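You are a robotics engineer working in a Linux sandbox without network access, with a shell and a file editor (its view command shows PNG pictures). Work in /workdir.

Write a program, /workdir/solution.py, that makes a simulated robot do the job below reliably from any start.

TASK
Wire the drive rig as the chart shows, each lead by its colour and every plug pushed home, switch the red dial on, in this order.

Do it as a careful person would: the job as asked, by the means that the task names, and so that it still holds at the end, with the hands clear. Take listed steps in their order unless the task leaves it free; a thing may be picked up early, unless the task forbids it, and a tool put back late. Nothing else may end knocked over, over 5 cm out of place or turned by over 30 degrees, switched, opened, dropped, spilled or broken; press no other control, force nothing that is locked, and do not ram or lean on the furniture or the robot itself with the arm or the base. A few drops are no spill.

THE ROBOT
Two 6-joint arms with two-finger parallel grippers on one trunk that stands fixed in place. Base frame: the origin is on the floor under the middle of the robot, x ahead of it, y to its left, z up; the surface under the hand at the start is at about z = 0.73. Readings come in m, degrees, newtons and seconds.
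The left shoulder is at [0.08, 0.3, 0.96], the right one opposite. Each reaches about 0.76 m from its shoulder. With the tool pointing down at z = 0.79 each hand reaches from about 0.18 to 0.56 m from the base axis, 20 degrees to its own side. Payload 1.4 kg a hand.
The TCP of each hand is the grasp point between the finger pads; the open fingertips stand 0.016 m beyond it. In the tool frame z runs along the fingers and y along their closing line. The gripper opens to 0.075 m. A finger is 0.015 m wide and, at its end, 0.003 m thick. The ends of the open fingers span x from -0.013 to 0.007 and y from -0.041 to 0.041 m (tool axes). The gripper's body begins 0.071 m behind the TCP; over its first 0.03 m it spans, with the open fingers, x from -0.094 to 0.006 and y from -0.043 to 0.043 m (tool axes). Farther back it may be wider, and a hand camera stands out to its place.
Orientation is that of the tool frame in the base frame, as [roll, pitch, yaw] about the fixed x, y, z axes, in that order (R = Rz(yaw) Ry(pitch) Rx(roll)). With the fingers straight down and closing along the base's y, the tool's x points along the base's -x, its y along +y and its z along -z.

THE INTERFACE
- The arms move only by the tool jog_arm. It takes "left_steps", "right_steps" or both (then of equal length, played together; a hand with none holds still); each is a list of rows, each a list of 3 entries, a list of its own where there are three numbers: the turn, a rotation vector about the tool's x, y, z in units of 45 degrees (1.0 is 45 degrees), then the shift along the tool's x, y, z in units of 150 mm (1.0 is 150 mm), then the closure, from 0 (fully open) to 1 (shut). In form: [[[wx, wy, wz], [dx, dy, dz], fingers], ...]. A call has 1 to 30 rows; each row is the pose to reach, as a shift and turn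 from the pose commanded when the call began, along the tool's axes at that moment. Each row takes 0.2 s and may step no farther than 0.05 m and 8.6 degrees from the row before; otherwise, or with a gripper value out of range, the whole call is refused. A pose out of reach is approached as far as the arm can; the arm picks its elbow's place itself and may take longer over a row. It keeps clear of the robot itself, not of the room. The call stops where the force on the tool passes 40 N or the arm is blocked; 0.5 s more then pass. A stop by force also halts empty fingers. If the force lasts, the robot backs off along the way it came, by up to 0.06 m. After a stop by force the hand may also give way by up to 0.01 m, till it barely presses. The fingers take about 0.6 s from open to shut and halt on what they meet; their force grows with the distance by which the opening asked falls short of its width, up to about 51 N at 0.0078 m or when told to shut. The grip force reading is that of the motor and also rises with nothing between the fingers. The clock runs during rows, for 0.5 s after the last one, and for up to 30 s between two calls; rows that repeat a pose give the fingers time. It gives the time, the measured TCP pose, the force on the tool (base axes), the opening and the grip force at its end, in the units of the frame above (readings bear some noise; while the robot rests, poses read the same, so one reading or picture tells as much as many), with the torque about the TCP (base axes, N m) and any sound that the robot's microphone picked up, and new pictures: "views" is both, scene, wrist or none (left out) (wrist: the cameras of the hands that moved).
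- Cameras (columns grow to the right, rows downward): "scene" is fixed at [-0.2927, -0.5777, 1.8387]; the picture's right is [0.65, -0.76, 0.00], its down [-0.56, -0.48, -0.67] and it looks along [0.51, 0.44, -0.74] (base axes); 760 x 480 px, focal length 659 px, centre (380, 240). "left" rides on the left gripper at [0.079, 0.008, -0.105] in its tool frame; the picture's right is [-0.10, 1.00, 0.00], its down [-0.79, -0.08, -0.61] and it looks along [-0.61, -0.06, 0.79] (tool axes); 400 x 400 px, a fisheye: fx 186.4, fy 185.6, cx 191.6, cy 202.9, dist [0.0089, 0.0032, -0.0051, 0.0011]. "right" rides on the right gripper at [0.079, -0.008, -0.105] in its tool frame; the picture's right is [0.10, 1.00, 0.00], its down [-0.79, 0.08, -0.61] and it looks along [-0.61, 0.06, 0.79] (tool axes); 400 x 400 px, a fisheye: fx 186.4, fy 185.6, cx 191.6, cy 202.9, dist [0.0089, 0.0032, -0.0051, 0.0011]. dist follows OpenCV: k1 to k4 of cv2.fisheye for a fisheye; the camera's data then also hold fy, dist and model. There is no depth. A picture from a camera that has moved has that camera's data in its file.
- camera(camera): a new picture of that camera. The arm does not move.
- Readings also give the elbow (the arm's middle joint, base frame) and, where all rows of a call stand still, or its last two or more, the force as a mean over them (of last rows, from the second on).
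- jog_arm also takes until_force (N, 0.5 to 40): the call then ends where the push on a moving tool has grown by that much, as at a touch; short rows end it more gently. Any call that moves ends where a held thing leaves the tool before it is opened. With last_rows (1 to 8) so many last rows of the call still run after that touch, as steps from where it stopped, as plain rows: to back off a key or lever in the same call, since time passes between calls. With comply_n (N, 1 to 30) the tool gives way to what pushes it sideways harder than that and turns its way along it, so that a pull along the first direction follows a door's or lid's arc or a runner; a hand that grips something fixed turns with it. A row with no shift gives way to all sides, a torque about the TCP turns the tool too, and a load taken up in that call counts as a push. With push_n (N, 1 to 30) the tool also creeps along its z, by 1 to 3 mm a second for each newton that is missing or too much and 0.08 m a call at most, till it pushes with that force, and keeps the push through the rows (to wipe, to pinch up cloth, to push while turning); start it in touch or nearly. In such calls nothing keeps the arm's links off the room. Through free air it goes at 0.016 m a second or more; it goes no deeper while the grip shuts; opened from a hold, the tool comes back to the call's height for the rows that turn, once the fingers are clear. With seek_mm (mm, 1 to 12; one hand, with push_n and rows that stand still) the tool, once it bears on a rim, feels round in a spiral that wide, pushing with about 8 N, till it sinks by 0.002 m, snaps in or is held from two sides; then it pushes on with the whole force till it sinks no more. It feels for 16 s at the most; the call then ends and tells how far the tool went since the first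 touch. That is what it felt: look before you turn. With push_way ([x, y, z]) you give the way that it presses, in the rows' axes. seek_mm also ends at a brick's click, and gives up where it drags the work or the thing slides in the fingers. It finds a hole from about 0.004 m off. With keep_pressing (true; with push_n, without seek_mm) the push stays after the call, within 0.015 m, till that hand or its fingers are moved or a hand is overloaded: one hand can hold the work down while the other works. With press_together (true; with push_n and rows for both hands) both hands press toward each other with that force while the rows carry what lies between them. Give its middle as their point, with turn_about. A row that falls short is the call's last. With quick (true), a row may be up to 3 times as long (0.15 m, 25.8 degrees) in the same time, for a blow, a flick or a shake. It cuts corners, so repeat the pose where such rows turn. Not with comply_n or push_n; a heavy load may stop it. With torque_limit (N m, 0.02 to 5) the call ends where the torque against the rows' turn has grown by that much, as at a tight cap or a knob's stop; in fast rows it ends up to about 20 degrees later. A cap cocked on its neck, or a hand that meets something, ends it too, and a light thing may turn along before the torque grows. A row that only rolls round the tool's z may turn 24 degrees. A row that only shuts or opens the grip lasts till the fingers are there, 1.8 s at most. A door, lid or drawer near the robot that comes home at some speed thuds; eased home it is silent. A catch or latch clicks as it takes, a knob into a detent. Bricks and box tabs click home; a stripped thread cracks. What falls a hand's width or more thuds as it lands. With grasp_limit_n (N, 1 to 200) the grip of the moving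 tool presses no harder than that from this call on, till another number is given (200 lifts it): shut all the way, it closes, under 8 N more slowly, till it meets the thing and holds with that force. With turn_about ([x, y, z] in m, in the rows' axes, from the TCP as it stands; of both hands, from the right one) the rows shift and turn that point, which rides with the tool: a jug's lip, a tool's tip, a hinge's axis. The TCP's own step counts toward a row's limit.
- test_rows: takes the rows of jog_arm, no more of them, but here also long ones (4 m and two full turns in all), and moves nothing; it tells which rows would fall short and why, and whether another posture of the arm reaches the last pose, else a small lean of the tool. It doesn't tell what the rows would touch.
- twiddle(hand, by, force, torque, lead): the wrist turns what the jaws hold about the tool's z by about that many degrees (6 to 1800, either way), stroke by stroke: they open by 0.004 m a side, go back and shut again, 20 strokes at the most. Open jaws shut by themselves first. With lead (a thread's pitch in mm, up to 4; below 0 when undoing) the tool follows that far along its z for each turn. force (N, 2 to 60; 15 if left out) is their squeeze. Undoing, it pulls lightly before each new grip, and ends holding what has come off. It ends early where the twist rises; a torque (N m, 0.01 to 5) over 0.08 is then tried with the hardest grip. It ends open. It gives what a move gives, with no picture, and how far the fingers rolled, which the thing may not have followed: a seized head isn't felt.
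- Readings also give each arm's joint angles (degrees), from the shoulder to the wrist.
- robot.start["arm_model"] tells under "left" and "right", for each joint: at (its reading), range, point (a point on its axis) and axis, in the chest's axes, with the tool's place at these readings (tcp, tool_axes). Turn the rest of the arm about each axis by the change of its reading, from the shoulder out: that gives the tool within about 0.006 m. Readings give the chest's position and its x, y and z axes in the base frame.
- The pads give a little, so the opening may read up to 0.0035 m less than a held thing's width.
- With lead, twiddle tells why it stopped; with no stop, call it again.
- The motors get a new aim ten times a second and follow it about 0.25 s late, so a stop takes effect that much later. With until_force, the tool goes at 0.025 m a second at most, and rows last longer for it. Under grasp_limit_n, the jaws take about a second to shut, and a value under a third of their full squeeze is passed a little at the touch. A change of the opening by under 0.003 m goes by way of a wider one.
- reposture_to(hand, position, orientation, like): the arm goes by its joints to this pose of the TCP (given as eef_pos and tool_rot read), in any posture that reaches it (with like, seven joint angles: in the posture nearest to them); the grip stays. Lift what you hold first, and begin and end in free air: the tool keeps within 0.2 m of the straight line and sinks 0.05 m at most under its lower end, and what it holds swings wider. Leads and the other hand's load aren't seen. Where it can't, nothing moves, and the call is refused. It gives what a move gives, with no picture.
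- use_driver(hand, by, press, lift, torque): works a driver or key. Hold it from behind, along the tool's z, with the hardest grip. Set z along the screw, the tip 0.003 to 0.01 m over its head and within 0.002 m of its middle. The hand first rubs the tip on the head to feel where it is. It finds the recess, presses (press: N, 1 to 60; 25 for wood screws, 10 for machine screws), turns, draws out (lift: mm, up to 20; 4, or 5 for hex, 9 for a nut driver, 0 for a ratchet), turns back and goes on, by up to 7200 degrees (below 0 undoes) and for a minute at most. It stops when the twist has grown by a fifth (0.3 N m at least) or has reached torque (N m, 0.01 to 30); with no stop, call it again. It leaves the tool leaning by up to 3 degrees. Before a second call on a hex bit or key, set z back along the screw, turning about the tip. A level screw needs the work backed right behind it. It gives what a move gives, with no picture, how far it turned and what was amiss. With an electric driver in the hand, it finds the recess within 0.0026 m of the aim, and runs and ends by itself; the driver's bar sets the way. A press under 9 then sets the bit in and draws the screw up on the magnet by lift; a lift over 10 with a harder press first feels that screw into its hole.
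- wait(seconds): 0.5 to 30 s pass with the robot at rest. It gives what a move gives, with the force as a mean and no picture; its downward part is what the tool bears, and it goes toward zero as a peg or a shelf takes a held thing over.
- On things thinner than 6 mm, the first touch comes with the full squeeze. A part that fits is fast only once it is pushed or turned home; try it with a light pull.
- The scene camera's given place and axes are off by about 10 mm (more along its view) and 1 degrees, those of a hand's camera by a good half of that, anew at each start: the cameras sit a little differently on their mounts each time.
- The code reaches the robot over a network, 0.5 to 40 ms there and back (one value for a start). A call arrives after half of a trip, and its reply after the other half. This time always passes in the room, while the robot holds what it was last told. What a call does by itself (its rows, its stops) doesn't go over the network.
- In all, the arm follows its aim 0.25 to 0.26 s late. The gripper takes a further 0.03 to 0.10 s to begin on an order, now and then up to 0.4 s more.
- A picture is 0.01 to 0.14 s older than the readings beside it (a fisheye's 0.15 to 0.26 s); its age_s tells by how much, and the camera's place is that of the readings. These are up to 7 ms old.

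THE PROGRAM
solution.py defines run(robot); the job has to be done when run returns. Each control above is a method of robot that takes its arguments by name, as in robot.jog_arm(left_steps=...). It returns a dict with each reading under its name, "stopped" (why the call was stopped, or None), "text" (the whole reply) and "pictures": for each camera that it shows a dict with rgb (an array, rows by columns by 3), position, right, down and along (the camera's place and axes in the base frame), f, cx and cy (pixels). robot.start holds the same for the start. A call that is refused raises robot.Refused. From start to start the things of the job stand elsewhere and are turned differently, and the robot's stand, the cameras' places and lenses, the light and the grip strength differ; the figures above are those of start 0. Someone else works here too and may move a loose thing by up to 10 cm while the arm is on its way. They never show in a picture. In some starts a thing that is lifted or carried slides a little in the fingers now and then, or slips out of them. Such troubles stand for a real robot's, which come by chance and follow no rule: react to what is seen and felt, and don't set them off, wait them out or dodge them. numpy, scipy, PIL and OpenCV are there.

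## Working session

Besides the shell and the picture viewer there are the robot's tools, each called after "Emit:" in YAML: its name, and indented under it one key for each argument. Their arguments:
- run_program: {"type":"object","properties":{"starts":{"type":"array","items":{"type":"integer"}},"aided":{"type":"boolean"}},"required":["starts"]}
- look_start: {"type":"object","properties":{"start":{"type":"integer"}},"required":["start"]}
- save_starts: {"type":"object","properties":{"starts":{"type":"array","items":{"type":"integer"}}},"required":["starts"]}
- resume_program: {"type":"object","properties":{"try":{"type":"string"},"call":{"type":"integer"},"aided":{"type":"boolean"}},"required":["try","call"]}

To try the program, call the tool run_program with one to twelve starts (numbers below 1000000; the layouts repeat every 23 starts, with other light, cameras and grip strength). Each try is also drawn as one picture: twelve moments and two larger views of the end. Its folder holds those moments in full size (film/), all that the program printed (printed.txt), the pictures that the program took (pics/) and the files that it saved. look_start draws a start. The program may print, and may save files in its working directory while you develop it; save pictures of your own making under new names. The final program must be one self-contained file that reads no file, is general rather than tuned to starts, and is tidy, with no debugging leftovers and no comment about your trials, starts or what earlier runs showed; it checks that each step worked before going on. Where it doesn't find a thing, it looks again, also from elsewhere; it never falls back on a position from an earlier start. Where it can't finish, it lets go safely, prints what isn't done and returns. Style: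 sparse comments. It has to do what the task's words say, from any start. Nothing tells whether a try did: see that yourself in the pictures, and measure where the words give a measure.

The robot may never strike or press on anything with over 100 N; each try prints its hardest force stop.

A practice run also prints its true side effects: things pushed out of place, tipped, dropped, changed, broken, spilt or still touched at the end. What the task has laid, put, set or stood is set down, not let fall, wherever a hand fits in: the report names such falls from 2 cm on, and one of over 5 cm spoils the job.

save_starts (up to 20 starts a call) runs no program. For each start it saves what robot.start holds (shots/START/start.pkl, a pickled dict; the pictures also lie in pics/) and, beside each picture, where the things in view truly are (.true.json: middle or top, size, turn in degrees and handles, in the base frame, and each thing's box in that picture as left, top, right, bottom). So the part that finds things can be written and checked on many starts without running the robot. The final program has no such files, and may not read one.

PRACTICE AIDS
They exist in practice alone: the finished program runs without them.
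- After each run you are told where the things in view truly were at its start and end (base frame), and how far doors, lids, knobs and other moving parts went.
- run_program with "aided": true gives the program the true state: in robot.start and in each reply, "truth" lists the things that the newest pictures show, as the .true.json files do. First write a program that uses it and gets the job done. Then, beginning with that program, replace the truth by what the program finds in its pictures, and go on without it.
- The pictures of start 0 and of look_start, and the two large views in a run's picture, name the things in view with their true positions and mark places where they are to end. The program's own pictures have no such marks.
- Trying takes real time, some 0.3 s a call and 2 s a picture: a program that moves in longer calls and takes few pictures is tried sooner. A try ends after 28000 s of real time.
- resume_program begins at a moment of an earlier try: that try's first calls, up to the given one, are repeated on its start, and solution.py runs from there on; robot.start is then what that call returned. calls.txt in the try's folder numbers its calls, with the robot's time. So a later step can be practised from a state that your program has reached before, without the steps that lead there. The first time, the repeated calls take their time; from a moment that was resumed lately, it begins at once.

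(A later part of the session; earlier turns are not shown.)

Emit:
run_program:
  starts: [123,125,126,127,128,129,130,131,132,133,134,152]

```text
start 123: the program ran to its end; ended at 613 s after 449 calls; force stops 0; side effects: none; picture: runs/023_start123/film.png
truly, at the start (base frame, m): green lead middle [0.307, 0.007, 0.741]; green plug middle [0.415, 0.04, 0.745], turned 90.0 degrees; green plug middle [0.416, -0.024, 0.745], turned 90.0 degrees; red lead middle [0.305, 0.275, 0.741]; red plug middle [0.413, 0.308, 0.745], turned 90.0 degrees; red plug middle [0.414, 0.244, 0.745], turned 90.0 degrees; white lead middle [0.31, -0.261, 0.741]; white plug middle [0.418, -0.228, 0.745], turned 90.0 degrees; white plug middle [0.418, -0.292, 0.745], turned 90.0 degrees; blue lead middle [0.311, -0.395, 0.741]; blue plug middle [0.419, -0.362, 0.745], turned 90.0 degrees; blue plug middle [0.419, -0.426, 0.745], turned 90.0 degrees; yellow lead middle [0.306, 0.141, 0.741]; yellow plug middle [0.414, 0.174, 0.745], turned 90.0 degrees; yellow plug middle [0.415, 0.11, 0.745], turned 90.0 degrees; orange lead middle [0.308, -0.127, 0.741]
truly, at the end (base frame, m): green lead middle [0.365, 0.116, 0.754]; green plug middle [0.46, 0.236, 0.771], turned 90.0 degrees; green plug middle [0.462, 0.031, 0.771], turned 91.0 degrees; red lead middle [0.364, 0.075, 0.756]; red plug middle [0.461, 0.171, 0.771], turned 91.0 degrees; red plug middle [0.462, -0.04, 0.771], turned 89.0 degrees; white lead middle [0.356, 0.058, 0.752]; white plug middle [0.461, 0.106, 0.771], turned 91.0 degrees; white plug middle [0.462, -0.004, 0.771], turned 90.0 degrees; blue lead middle [0.358, -0.183, 0.753]; blue plug middle [0.463, -0.113, 0.771], turned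 91.0 degrees; blue plug middle [0.464, -0.224, 0.771], turned 90.0 degrees; yellow lead middle [0.365, -0.189, 0.753]; yellow plug middle [0.463, -0.077, 0.771], turned 91.0 degrees; yellow plug middle [0.464, -0.288, 0.771], turned 90.0 degrees; orange lead middle [0.367, -0.239, 0.754]
All leads are plugged in and the dial is on.

start 125: the program ran to its end; ended at 697 s after 500 calls; force stops 0; side effects: none; picture: runs/023_start125/film.png
truly, at the start (base frame, m): green lead middle [0.351, 0.014, 0.741]; green plug middle [0.459, 0.047, 0.745], turned 91.0 degrees; green plug middle [0.46, -0.017, 0.745], turned 91.0 degrees; red lead middle [0.348, 0.282, 0.741]; red plug middle [0.456, 0.315, 0.745], turned 91.0 degrees; red plug middle [0.457, 0.251, 0.745], turned 91.0 degrees; white lead middle [0.354, -0.254, 0.741]; white plug middle [0.462, -0.221, 0.745], turned 91.0 degrees; white plug middle [0.462, -0.285, 0.745], turned 91.0 degrees; blue lead middle [0.355, -0.388, 0.741]; blue plug middle [0.463, -0.355, 0.745], turned 91.0 degrees; blue plug middle [0.464, -0.419, 0.745], turned 91.0 degrees; yellow lead middle [0.349, 0.148, 0.741]; yellow plug middle [0.457, 0.181, 0.745], turned 91.0 degrees; yellow plug middle [0.458, 0.117, 0.745], turned 91.0 degrees; orange lead middle [0.352, -0.12, 0.741]
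truly, at the end (base frame, m): green lead middle [0.409, 0.123, 0.755]; green plug middle [0.503, 0.243, 0.772], turned 91.0 degrees; green plug middle [0.505, 0.038, 0.771], turned 91.0 degrees; red lead middle [0.407, 0.081, 0.756]; red plug middle [0.504, 0.178, 0.771], turned 91.0 degrees; red plug middle [0.506, -0.033, 0.771], turned 90.0 degrees; white lead middle [0.399, 0.065, 0.752]; white plug middle [0.504, 0.113, 0.771], turned 91.0 degrees; white plug middle [0.505, 0.002, 0.771], turned 90.0 degrees; blue lead middle [0.402, -0.175, 0.753]; blue plug middle [0.506, -0.106, 0.771], turned 91.0 degrees; blue plug middle [0.508, -0.216, 0.771], turned 90.0 degrees; yellow lead middle [0.409, -0.182, 0.753]; yellow plug middle [0.506, -0.07, 0.771], turned 92.0 degrees; yellow plug middle [0.508, -0.281, 0.771], turned 89.0 degrees; orange lead middle [0.411, -0.233, 0.754]
All leads are plugged in and the dial is on.

start 126: the program ran to its end; ended at 651 s after 467 calls; force stops 0; side effects: none; picture: runs/023_start126/film.png
truly, at the start (base frame, m): green lead middle [0.306, -0.041, 0.741]; green plug middle [0.414, -0.007, 0.745], turned 91.0 degrees; green plug middle [0.415, -0.071, 0.745], turned 91.0 degrees; red lead middle [0.3, 0.227, 0.741]; red plug middle [0.407, 0.261, 0.745], turned 91.0 degrees; red plug middle [0.409, 0.197, 0.745], turned 91.0 degrees; white lead middle [0.313, -0.309, 0.741]; white plug middle [0.42, -0.275, 0.745], turned 91.0 degrees; white plug middle [0.422, -0.339, 0.745], turned 91.0 degrees; blue lead middle [0.316, -0.443, 0.741]; blue plug middle [0.424, -0.409, 0.745], turned 91.0 degrees; blue plug middle [0.425, -0.473, 0.745], turned 91.0 degrees; yellow lead middle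 [0.303, 0.093, 0.741]; yellow plug middle [0.411, 0.127, 0.745], turned 91.0 degrees; yellow plug middle [0.412, 0.063, 0.745], turned 91.0 degrees; orange lead middle [0.31, -0.175, 0.741]
truly, at the end (base frame, m): green lead middle [0.363, 0.069, 0.754]; green plug middle [0.455, 0.19, 0.771], turned 92.0 degrees; green plug middle [0.46, -0.015, 0.771], turned 92.0 degrees; red lead middle [0.362, 0.027, 0.756]; red plug middle [0.457, 0.125, 0.771], turned 92.0 degrees; red plug middle [0.462, -0.086, 0.772], turned 91.0 degrees; white lead middle [0.354, 0.01, 0.752]; white plug middle [0.458, 0.06, 0.771], turned 92.0 degrees; white plug middle [0.461, -0.05, 0.771], turned 91.0 degrees; blue lead middle [0.359, -0.227, 0.753]; blue plug middle [0.464, -0.159, 0.771], turned 93.0 degrees; blue plug middle [0.466, -0.269, 0.771], turned 91.0 degrees; yellow lead middle [0.367, -0.233, 0.752]; yellow plug middle [0.463, -0.123, 0.771], turned 92.0 degrees; yellow plug middle [0.468, -0.334, 0.771], turned 89.0 degrees; orange lead middle [0.368, -0.296, 0.755]
All leads are plugged in and the dial is on.

start 127: the program ran to its end; ended at 632 s after 462 calls; force stops 0; side effects: none; picture: runs/023_start127/film.png
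truly, at the start (base frame, m): green lead middle [0.32, 0.006, 0.741]; green plug middle [0.428, 0.039, 0.745], turned 91.0 degrees; green plug middle [0.429, -0.025, 0.745], turned 91.0 degrees; red lead middle [0.316, 0.274, 0.741]; red plug middle [0.424, 0.307, 0.745], turned 91.0 degrees; red plug middle [0.425, 0.243, 0.745], turned 91.0 degrees; white lead middle [0.324, -0.262, 0.741]; white plug middle [0.432, -0.229, 0.745], turned 91.0 degrees; white plug middle [0.433, -0.293, 0.745], turned 91.0 degrees; blue lead middle [0.326, -0.397, 0.741]; blue plug middle [0.434, -0.363, 0.745], turned 91.0 degrees; blue plug middle [0.435, -0.427, 0.745], turned 91.0 degrees; yellow lead middle [0.318, 0.139, 0.741]; yellow plug middle [0.426, 0.173, 0.745], turned 91.0 degrees; yellow plug middle [0.427, 0.109, 0.745], turned 91.0 degrees; orange lead middle [0.322, -0.129, 0.741]
truly, at the end (base frame, m): green lead middle [0.377, 0.114, 0.754]; green plug middle [0.471, 0.235, 0.771], turned 92.0 degrees; green plug middle [0.474, 0.031, 0.771], turned 91.0 degrees; red lead middle [0.376, 0.073, 0.756]; red plug middle [0.472, 0.17, 0.771], turned 91.0 degrees; red plug middle [0.475, -0.041, 0.771], turned 90.0 degrees; white lead middle [0.368, 0.057, 0.752]; white plug middle [0.473, 0.106, 0.771], turned 91.0 degrees; white plug middle [0.475, -0.005, 0.771], turned 91.0 degrees; blue lead middle [0.372, -0.181, 0.753]; blue plug middle [0.476, -0.113, 0.771], turned 91.0 degrees; blue plug middle [0.478, -0.224, 0.771], turned 91.0 degrees; yellow lead middle [0.379, -0.188, 0.752]; yellow plug middle [0.476, -0.078, 0.771], turned 92.0 degrees; yellow plug middle [0.479, -0.289, 0.771], turned 90.0 degrees; orange lead middle [0.379, -0.25, 0.755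]
All leads are plugged in and the dial is on.

start 128: the program ran to its end; ended at 628 s after 453 calls; force stops 0; side effects: none; picture: runs/023_start128/film.png
truly, at the start (base frame, m): green lead middle [0.303, 0.114, 0.741]; green plug middle [0.411, 0.147, 0.745], turned 90.0 degrees; green plug middle [0.411, 0.083, 0.745], turned 90.0 degrees; red lead middle [0.301, 0.382, 0.741]; red plug middle [0.409, 0.415, 0.745], turned 90.0 degrees; red plug middle [0.409, 0.351, 0.745], turned 90.0 degrees; white lead middle [0.304, -0.154, 0.741]; white plug middle [0.413, -0.121, 0.745], turned 90.0 degrees; white plug middle [0.413, -0.185, 0.745], turned 90.0 degrees; blue lead middle [0.305, -0.288, 0.741]; blue plug middle [0.413, -0.255, 0.745], turned 90.0 degrees; blue plug middle [0.414, -0.319, 0.745], turned 90.0 degrees; yellow lead middle [0.302, 0.248, 0.741]; yellow plug middle [0.41, 0.281, 0.745], turned 90.0 degrees; yellow plug middle [0.41, 0.217, 0.745], turned 90.0 degrees; orange lead middle [0.303, -0.02, 0.741]
truly, at the end (base frame, m): green lead middle [0.361, 0.224, 0.754]; green plug middle [0.455, 0.343, 0.771], turned 90.0 degrees; green plug middle [0.457, 0.138, 0.771], turned 91.0 degrees; red lead middle [0.359, 0.182, 0.755]; red plug middle [0.456, 0.278, 0.771], turned 91.0 degrees; red plug middle [0.457, 0.067, 0.771], turned 89.0 degrees; white lead middle [0.351, 0.165, 0.752]; white plug middle [0.456, 0.213, 0.771], turned 91.0 degrees; white plug middle [0.457, 0.102, 0.771], turned 90.0 degrees; blue lead middle [0.353, -0.075, 0.753]; blue plug middle [0.458, -0.006, 0.771], turned 91.0 degrees; blue plug middle [0.458, -0.117, 0.771], turned 90.0 degrees; yellow lead middle [0.36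, -0.081, 0.753]; yellow plug middle [0.458, 0.03, 0.771], turned 91.0 degrees; yellow plug middle [0.459, -0.181, 0.771], turned 89.0 degrees; orange lead middle [0.361, -0.131, 0.754]
All leads are plugged in and the dial is on.

start 129: the program ran to its end; ended at 656 s after 471 calls; force stops 0; side effects: none; picture: runs/023_start129/film.png
truly, at the start (base frame, m): green lead middle [0.371, -0.044, 0.741]; green plug middle [0.479, -0.011, 0.745], turned 90.0 degrees; green plug middle [0.479, -0.075, 0.745], turned 90.0 degrees; red lead middle [0.369, 0.224, 0.741]; red plug middle [0.477, 0.257, 0.745], turned 90.0 degrees; red plug middle [0.478, 0.193, 0.745], turned 90.0 degrees; white lead middle [0.372, -0.312, 0.741]; white plug middle [0.48, -0.279, 0.745], turned 90.0 degrees; white plug middle [0.481, -0.343, 0.745], turned 90.0 degrees; blue lead middle [0.373, -0.446, 0.741]; blue plug middle [0.481, -0.413, 0.745], turned 90.0 degrees; blue plug middle [0.481, -0.477, 0.745], turned 90.0 degrees; yellow lead middle [0.37, 0.09, 0.741]; yellow plug middle [0.478, 0.123, 0.745], turned 90.0 degrees; yellow plug middle [0.478, 0.059, 0.745], turned 90.0 degrees; orange lead middle [0.371, -0.178, 0.741]
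truly, at the end (base frame, m): green lead middle [0.429, 0.065, 0.755]; green plug middle [0.524, 0.185, 0.772], turned 91.0 degrees; green plug middle [0.525, -0.02, 0.771], turned 91.0 degrees; red lead middle [0.427, 0.023, 0.756]; red plug middle [0.524, 0.12, 0.771], turned 91.0 degrees; red plug middle [0.525, -0.092, 0.771], turned 89.0 degrees; white lead middle [0.419, 0.006, 0.752]; white plug middle [0.525, 0.055, 0.771], turned 91.0 degrees; white plug middle [0.525, -0.056, 0.771], turned 90.0 degrees; blue lead middle [0.42, -0.231, 0.753]; blue plug middle [0.526, -0.164, 0.771], turned 91.0 degrees; blue plug middle [0.526, -0.275, 0.771], turned 90.0 degrees; yellow lead middle [0.428, -0.238, 0.752]; yellow plug middle [0.525, -0.129, 0.771], turned 91.0 degrees; yellow plug middle [0.527, -0.34, 0.771], turned 90.0 degrees; orange lead middle [0.427, -0.3, 0.755]
All leads are plugged in and the dial is on.

start 130: the program ran to its end; ended at 651 s after 462 calls; force stops 0; side effects: none; picture: runs/023_start130/film.png
truly, at the start (base frame, m): green lead middle [0.316, 0.017, 0.741]; green plug middle [0.425, 0.049, 0.745], turned 90.0 degrees; green plug middle [0.425, -0.015, 0.745], turned 90.0 degrees; red lead middle [0.316, 0.285, 0.741]; red plug middle [0.425, 0.317, 0.745], turned 90.0 degrees; red plug middle [0.425, 0.253, 0.745], turned 90.0 degrees; white lead middle [0.316, -0.251, 0.741]; white plug middle [0.425, -0.219, 0.745], turned 90.0 degrees; white plug middle [0.425, -0.283, 0.745], turned 90.0 degrees; blue lead middle [0.316, -0.385, 0.741]; blue plug middle [0.425, -0.353, 0.745], turned 90.0 degrees; blue plug middle [0.425, -0.417, 0.745], turned 90.0 degrees; yellow lead middle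 [0.316, 0.151, 0.741]; yellow plug middle [0.425, 0.183, 0.745], turned 90.0 degrees; yellow plug middle [0.425, 0.119, 0.745], turned 90.0 degrees; orange lead middle [0.316, -0.117, 0.741]
truly, at the end (base frame, m): green lead middle [0.375, 0.125, 0.754]; green plug middle [0.471, 0.245, 0.771], turned 90.0 degrees; green plug middle [0.471, 0.04, 0.771], turned 90.0 degrees; red lead middle [0.373, 0.083, 0.756]; red plug middle [0.471, 0.179, 0.771], turned 92.0 degrees; red plug middle [0.471, -0.032, 0.771], turned 89.0 degrees; white lead middle [0.365, 0.068, 0.752]; white plug middle [0.471, 0.115, 0.771], turned 90.0 degrees; white plug middle [0.471, 0.004, 0.771], turned 90.0 degrees; blue lead middle [0.365, -0.171, 0.753]; blue plug middle [0.471, -0.104, 0.771], turned 90.0 degrees; blue plug middle [0.471, -0.215, 0.771], turned 90.0 degrees; yellow lead middle [0.372, -0.178, 0.752]; yellow plug middle [0.471, -0.069, 0.771], turned 92.0 degrees; yellow plug middle [0.471, -0.28, 0.771], turned 89.0 degrees; orange lead middle [0.371, -0.238, 0.755]
All leads are plugged in and the dial is on.

start 131: the program ran to its end; ended at 629 s after 454 calls; force stops 0; side effects: none; picture: runs/023_start131/film.png
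truly, at the start (base frame, m): green lead middle [0.366, 0.017, 0.741]; green plug middle [0.475, 0.049, 0.745], turned 90.0 degrees; green plug middle [0.475, -0.015, 0.745], turned 90.0 degrees; red lead middle [0.366, 0.285, 0.741]; red plug middle [0.475, 0.317, 0.745], turned 90.0 degrees; red plug middle [0.475, 0.253, 0.745], turned 90.0 degrees; white lead middle [0.366, -0.251, 0.741]; white plug middle [0.475, -0.219, 0.745], turned 90.0 degrees; white plug middle [0.475, -0.283, 0.745], turned 90.0 degrees; blue lead middle [0.366, -0.385, 0.741]; blue plug middle [0.475, -0.353, 0.745], turned 90.0 degrees; blue plug middle [0.475, -0.417, 0.745], turned 90.0 degrees; yellow lead middle [0.366, 0.151, 0.741]; yellow plug middle [0.475, 0.183, 0.745], turned 90.0 degrees; yellow plug middle [0.475, 0.119, 0.745], turned 90.0 degrees; orange lead middle [0.366, -0.117, 0.741]
truly, at the end (base frame, m): green lead middle [0.425, 0.125, 0.755]; green plug middle [0.521, 0.245, 0.771], turned 91.0 degrees; green plug middle [0.521, 0.04, 0.771], turned 90.0 degrees; red lead middle [0.423, 0.084, 0.756]; red plug middle [0.521, 0.18, 0.771], turned 90.0 degrees; red plug middle [0.521, -0.032, 0.771], turned 89.0 degrees; white lead middle [0.415, 0.067, 0.752]; white plug middle [0.521, 0.115, 0.771], turned 90.0 degrees; white plug middle [0.521, 0.004, 0.771], turned 90.0 degrees; blue lead middle [0.415, -0.17, 0.753]; blue plug middle [0.521, -0.104, 0.771], turned 90.0 degrees; blue plug middle [0.521, -0.215, 0.771], turned 90.0 degrees; yellow lead middle [0.422, -0.177, 0.752]; yellow plug middle [0.521, -0.068, 0.771], turned 91.0 degrees; yellow plug middle [0.521, -0.28, 0.771], turned 89.0 degrees; orange lead middle [0.421, -0.239, 0.755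]
All leads are plugged in and the dial is on.

start 132: the program ran to its end; ended at 657 s after 480 calls; force stops 0; side effects: none; picture: runs/023_start132/film.png
truly, at the start (base frame, m): green lead middle [0.356, -0.04, 0.741]; green plug middle [0.464, -0.007, 0.745], turned 91.0 degrees; green plug middle [0.465, -0.071, 0.745], turned 91.0 degrees; red lead middle [0.353, 0.228, 0.741]; red plug middle [0.461, 0.261, 0.745], turned 91.0 degrees; red plug middle [0.462, 0.197, 0.745], turned 91.0 degrees; white lead middle [0.36, -0.308, 0.741]; white plug middle [0.468, -0.275, 0.745], turned 91.0 degrees; white plug middle [0.468, -0.339, 0.745], turned 91.0 degrees; blue lead middle [0.361, -0.443, 0.741]; blue plug middle [0.469, -0.409, 0.745], turned 91.0 degrees; blue plug middle [0.47, -0.473, 0.745], turned 91.0 degrees; yellow lead middle [0.355, 0.094, 0.741]; yellow plug middle [0.463, 0.127, 0.745], turned 91.0 degrees; yellow plug middle [0.463, 0.063, 0.745], turned 91.0 degrees; orange lead middle [0.358, -0.174, 0.741]
truly, at the end (base frame, m): green lead middle [0.414, 0.069, 0.755]; green plug middle [0.508, 0.189, 0.772], turned 91.0 degrees; green plug middle [0.511, -0.016, 0.771], turned 91.0 degrees; red lead middle [0.412, 0.027, 0.756]; red plug middle [0.509, 0.124, 0.771], turned 91.0 degrees; red plug middle [0.511, -0.087, 0.771], turned 89.0 degrees; white lead middle [0.404, 0.01, 0.752]; white plug middle [0.51, 0.059, 0.771], turned 91.0 degrees; white plug middle [0.511, -0.052, 0.771], turned 90.0 degrees; blue lead middle [0.407, -0.227, 0.753]; blue plug middle [0.512, -0.16, 0.771], turned 91.0 degrees; blue plug middle [0.513, -0.271, 0.771], turned 91.0 degrees; yellow lead middle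 [0.415, -0.234, 0.752]; yellow plug middle [0.512, -0.124, 0.771], turned 92.0 degrees; yellow plug middle [0.514, -0.335, 0.771], turned 90.0 degrees; orange lead middle [0.414, -0.297, 0.755]
All leads are plugged in and the dial is on.

start 133: the program ran to its end; ended at 643 s after 473 calls; force stops 0; side effects: none; picture: runs/023_start133/film.png
truly, at the start (base frame, m): green lead middle [0.362, 0.011, 0.741]; green plug middle [0.471, 0.042, 0.745], turned 89.0 degrees; green plug middle [0.47, -0.022, 0.745], turned 89.0 degrees; red lead middle [0.365, 0.279, 0.741]; red plug middle [0.474, 0.31, 0.745], turned 89.0 degrees; red plug middle [0.473, 0.246, 0.745], turned 89.0 degrees; white lead middle [0.359, -0.257, 0.741]; white plug middle [0.468, -0.226, 0.745], turned 89.0 degrees; white plug middle [0.467, -0.29, 0.745], turned 89.0 degrees; blue lead middle [0.357, -0.391, 0.741]; blue plug middle [0.466, -0.36, 0.745], turned 89.0 degrees; blue plug middle [0.465, -0.424, 0.745], turned 89.0 degrees; yellow lead middle [0.363, 0.145, 0.741]; yellow plug middle [0.472, 0.176, 0.745], turned 89.0 degrees; yellow plug middle [0.471, 0.112, 0.745], turned 89.0 degrees; orange lead middle [0.36, -0.123, 0.741]
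truly, at the end (base frame, m): green lead middle [0.422, 0.119, 0.754]; green plug middle [0.519, 0.237, 0.771], turned 90.0 degrees; green plug middle [0.517, 0.032, 0.771], turned 90.0 degrees; red lead middle [0.419, 0.077, 0.756]; red plug middle [0.518, 0.172, 0.771], turned 90.0 degrees; red plug middle [0.516, -0.039, 0.771], turned 88.0 degrees; white lead middle [0.411, 0.06, 0.752]; white plug middle [0.517, 0.107, 0.771], turned 90.0 degrees; white plug middle [0.516, -0.004, 0.771], turned 89.0 degrees; blue lead middle [0.408, -0.176, 0.753]; blue plug middle [0.515, -0.112, 0.771], turned 90.0 degrees; blue plug middle [0.513, -0.223, 0.771], turned 89.0 degrees; yellow lead middle [0.415, -0.183, 0.752]; yellow plug middle [0.515, -0.076, 0.771], turned 90.0 degrees; yellow plug middle [0.513, -0.287, 0.771], turned 88.0 degrees; orange lead middle [0.414, -0.245, 0.755]
All leads are plugged in and the dial is on.

start 134: the program ran to its end; ended at 644 s after 466 calls; force stops 0; side effects: none; picture: runs/023_start134/film.png
truly, at the start (base frame, m): green lead middle [0.32, 0.01, 0.741]; green plug middle [0.428, 0.043, 0.745], turned 91.0 degrees; green plug middle [0.428, -0.021, 0.745], turned 91.0 degrees; red lead middle [0.316, 0.278, 0.741]; red plug middle [0.424, 0.311, 0.745], turned 91.0 degrees; red plug middle [0.425, 0.247, 0.745], turned 91.0 degrees; white lead middle [0.323, -0.258, 0.741]; white plug middle [0.431, -0.225, 0.745], turned 91.0 degrees; white plug middle [0.432, -0.289, 0.745], turned 91.0 degrees; blue lead middle [0.325, -0.392, 0.741]; blue plug middle [0.433, -0.359, 0.745], turned 91.0 degrees; blue plug middle [0.434, -0.423, 0.745], turned 91.0 degrees; yellow lead middle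 [0.318, 0.144, 0.741]; yellow plug middle [0.426, 0.177, 0.745], turned 91.0 degrees; yellow plug middle [0.427, 0.113, 0.745], turned 91.0 degrees; orange lead middle [0.321, -0.124, 0.741]
truly, at the end (base frame, m): green lead middle [0.377, 0.119, 0.755]; green plug middle [0.472, 0.239, 0.772], turned 91.0 degrees; green plug middle [0.474, 0.035, 0.771], turned 91.0 degrees; red lead middle [0.376, 0.077, 0.756]; red plug middle [0.472, 0.174, 0.771], turned 91.0 degrees; red plug middle [0.475, -0.037, 0.771], turned 90.0 degrees; white lead middle [0.368, 0.06, 0.752]; white plug middle [0.473, 0.109, 0.771], turned 91.0 degrees; white plug middle [0.474, -0.001, 0.771], turned 90.0 degrees; blue lead middle [0.371, -0.18, 0.753]; blue plug middle [0.476, -0.109, 0.771], turned 91.0 degrees; blue plug middle [0.477, -0.22, 0.771], turned 91.0 degrees; yellow lead middle [0.378, -0.186, 0.753]; yellow plug middle [0.475, -0.074, 0.771], turned 92.0 degrees; yellow plug middle [0.478, -0.285, 0.771], turned 90.0 degrees; orange lead middle [0.38, -0.236, 0.754]
All leads are plugged in and the dial is on.

start 152: the program ran to its end; ended at 669 s after 485 calls; force stops 0; side effects: none; picture: runs/023_start152/film.png
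truly, at the start (base frame, m): green lead middle [0.371, -0.044, 0.741]; green plug middle [0.479, -0.011, 0.745], turned 90.0 degrees; green plug middle [0.479, -0.075, 0.745], turned 90.0 degrees; red lead middle [0.369, 0.224, 0.741]; red plug middle [0.477, 0.257, 0.745], turned 90.0 degrees; red plug middle [0.478, 0.193, 0.745], turned 90.0 degrees; white lead middle [0.372, -0.312, 0.741]; white plug middle [0.48, -0.279, 0.745], turned 90.0 degrees; white plug middle [0.481, -0.343, 0.745], turned 90.0 degrees; blue lead middle [0.373, -0.446, 0.741]; blue plug middle [0.481, -0.413, 0.745], turned 90.0 degrees; blue plug middle [0.481, -0.477, 0.745], turned 90.0 degrees; yellow lead middle [0.37, 0.09, 0.741]; yellow plug middle [0.478, 0.123, 0.745], turned 90.0 degrees; yellow plug middle [0.478, 0.059, 0.745], turned 90.0 degrees; orange lead middle [0.371, -0.178, 0.741]
truly, at the end (base frame, m): green lead middle [0.429, 0.065, 0.754]; green plug middle [0.524, 0.185, 0.771], turned 90.0 degrees; green plug middle [0.525, -0.02, 0.771], turned 90.0 degrees; red lead middle [0.427, 0.023, 0.756]; red plug middle [0.524, 0.12, 0.771], turned 91.0 degrees; red plug middle [0.525, -0.092, 0.771], turned 89.0 degrees; white lead middle [0.419, 0.007, 0.752]; white plug middle [0.525, 0.055, 0.771], turned 90.0 degrees; white plug middle [0.525, -0.056, 0.771], turned 90.0 degrees; blue lead middle [0.421, -0.232, 0.753]; blue plug middle [0.526, -0.164, 0.771], turned 91.0 degrees; blue plug middle [0.526, -0.275, 0.771], turned 90.0 degrees; yellow lead middle [0.427, -0.239, 0.752]; yellow plug middle [0.525, -0.129, 0.771], turned 93.0 degrees; yellow plug middle [0.527, -0.34, 0.771], turned 89.0 degrees; orange lead middle [0.427, -0.299, 0.755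]
All leads are plugged in and the dial is on.
```

```bash
cd /workdir; cp solution.py solution_final_v23.txt; ls runs/023_start123/pics | wc -l; ls runs/023_start123/pics | tail -4; ls runs/023_start123/film | tail -4; python - <<'E'
import glob,cv2,numpy as np
T=[]
for d in sorted(glob.glob('runs/023_*')):
    f=sorted(glob.glob(d+'/pics/*.png'))[-1]
    im=np.ascontiguousarray(cv2.imread(f)[::-1,::-1][190:370,110:320]); cv2.putText(im,d[-3:],(2,14),0,.5,(0,255,255),1); T.append(im)
cv2.imwrite('v/final_dials.png',np.vstack([np.hstack(T[:6]),np.hstack(T[6:])]))
E
```

```text
318
485_right.json
485_right.png
494_right.json
494_right.png
08_302s.png
09_380s.png
10_497s.png
11_613s.png
```

View /workdir/v/final_dials.png

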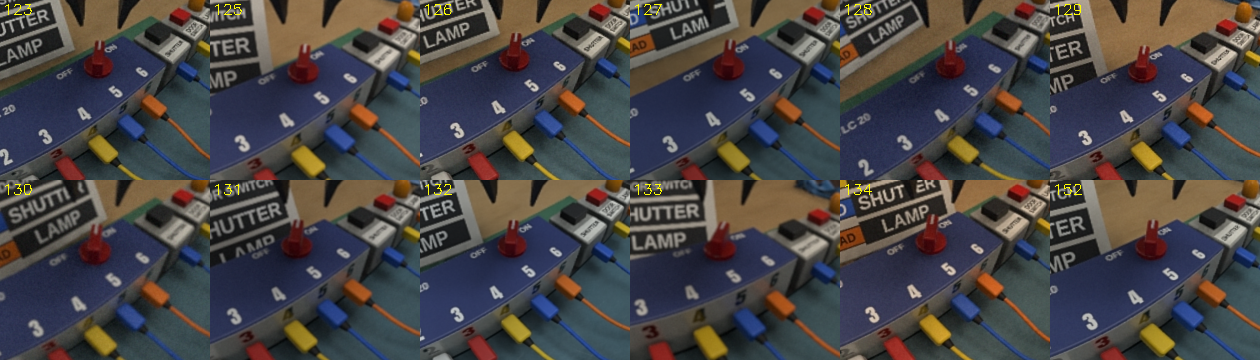

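```bash
cd /workdir; python - <<'E'
import glob,cv2,numpy as np
T=[]
for d in sorted(glob.glob('runs/023_*')):
    f=sorted(glob.glob(d+'/pics/*.png'))[-2]
    im=cv2.resize(np.ascontiguousarray(cv2.imread(f)[::-1,::-1][215:335,250:390]),None,fx=1.5,fy=1.5,interpolation=cv2.INTER_CUBIC); cv2.putText(im,d[-3:],(2,14),0,.5,(0,255,255),1); T.append(im)
cv2.imwrite('v/final_lamps.png',np.vstack([np.hstack(T[:6]),np.hstack(T[6:])]))
E
cmp solution.py solution_final_v23.txt && tail -12 solution.py; grep -n '#' solution.py | grep -v -- '-----'
```

```text
def run(robot):
    job = Job(robot)
    try:
        job.calibrate()
        job.first_rig = job.find_rig()
        job.wire(job.read_chart())
        job.switch_on()
    except (Trouble, robot.Refused) as trouble:
        print("Giving up:", trouble)
    job.finish()
42:# Hue, its tolerance (degrees) and least saturation.
46:# One finger as the hand camera sees it, in the tool frame, with y counted from the pad.
49:# The fingers' far edge, which faces the socket wall.
1002:# With a grip, the plug is dragged by that spot of itself or its cord, and place is where the spot goes.
1219:    # ---- looking
1309:    # ---- handling plugs
1417:    # ---- plugging in
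1563:    # ---- the dial
```

View /workdir/v/final_lamps.png

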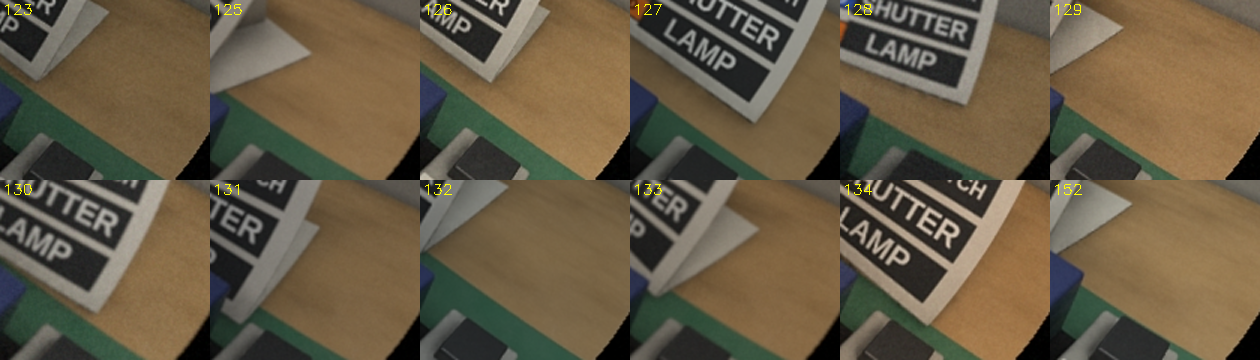

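```bash
cd /workdir; python - <<'E'
import glob,cv2,numpy as np
T=[]
for d in sorted(glob.glob('runs/023_*')):
    f=sorted(glob.glob(d+'/pics/*.png'))[-1]
    im=cv2.resize(np.ascontiguousarray(cv2.imread(f)[::-1,::-1][180:290,275:380]),None,fx=2,fy=2,interpolation=cv2.INTER_CUBIC); cv2.putText(im,d[-3:],(2,14),0,.5,(0,255,255),1); T.append(im)
cv2.imwrite('v/final_lamps2.png',np.vstack([np.hstack(T[:6]),np.hstack(T[6:])]))
E
```

```text
(no output)
```

View /workdir/v/final_lamps2.png

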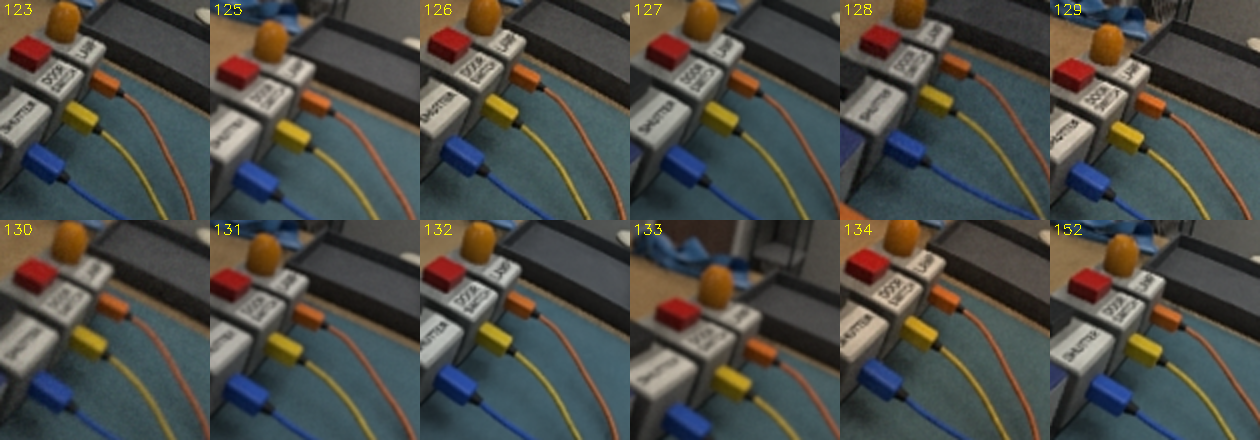

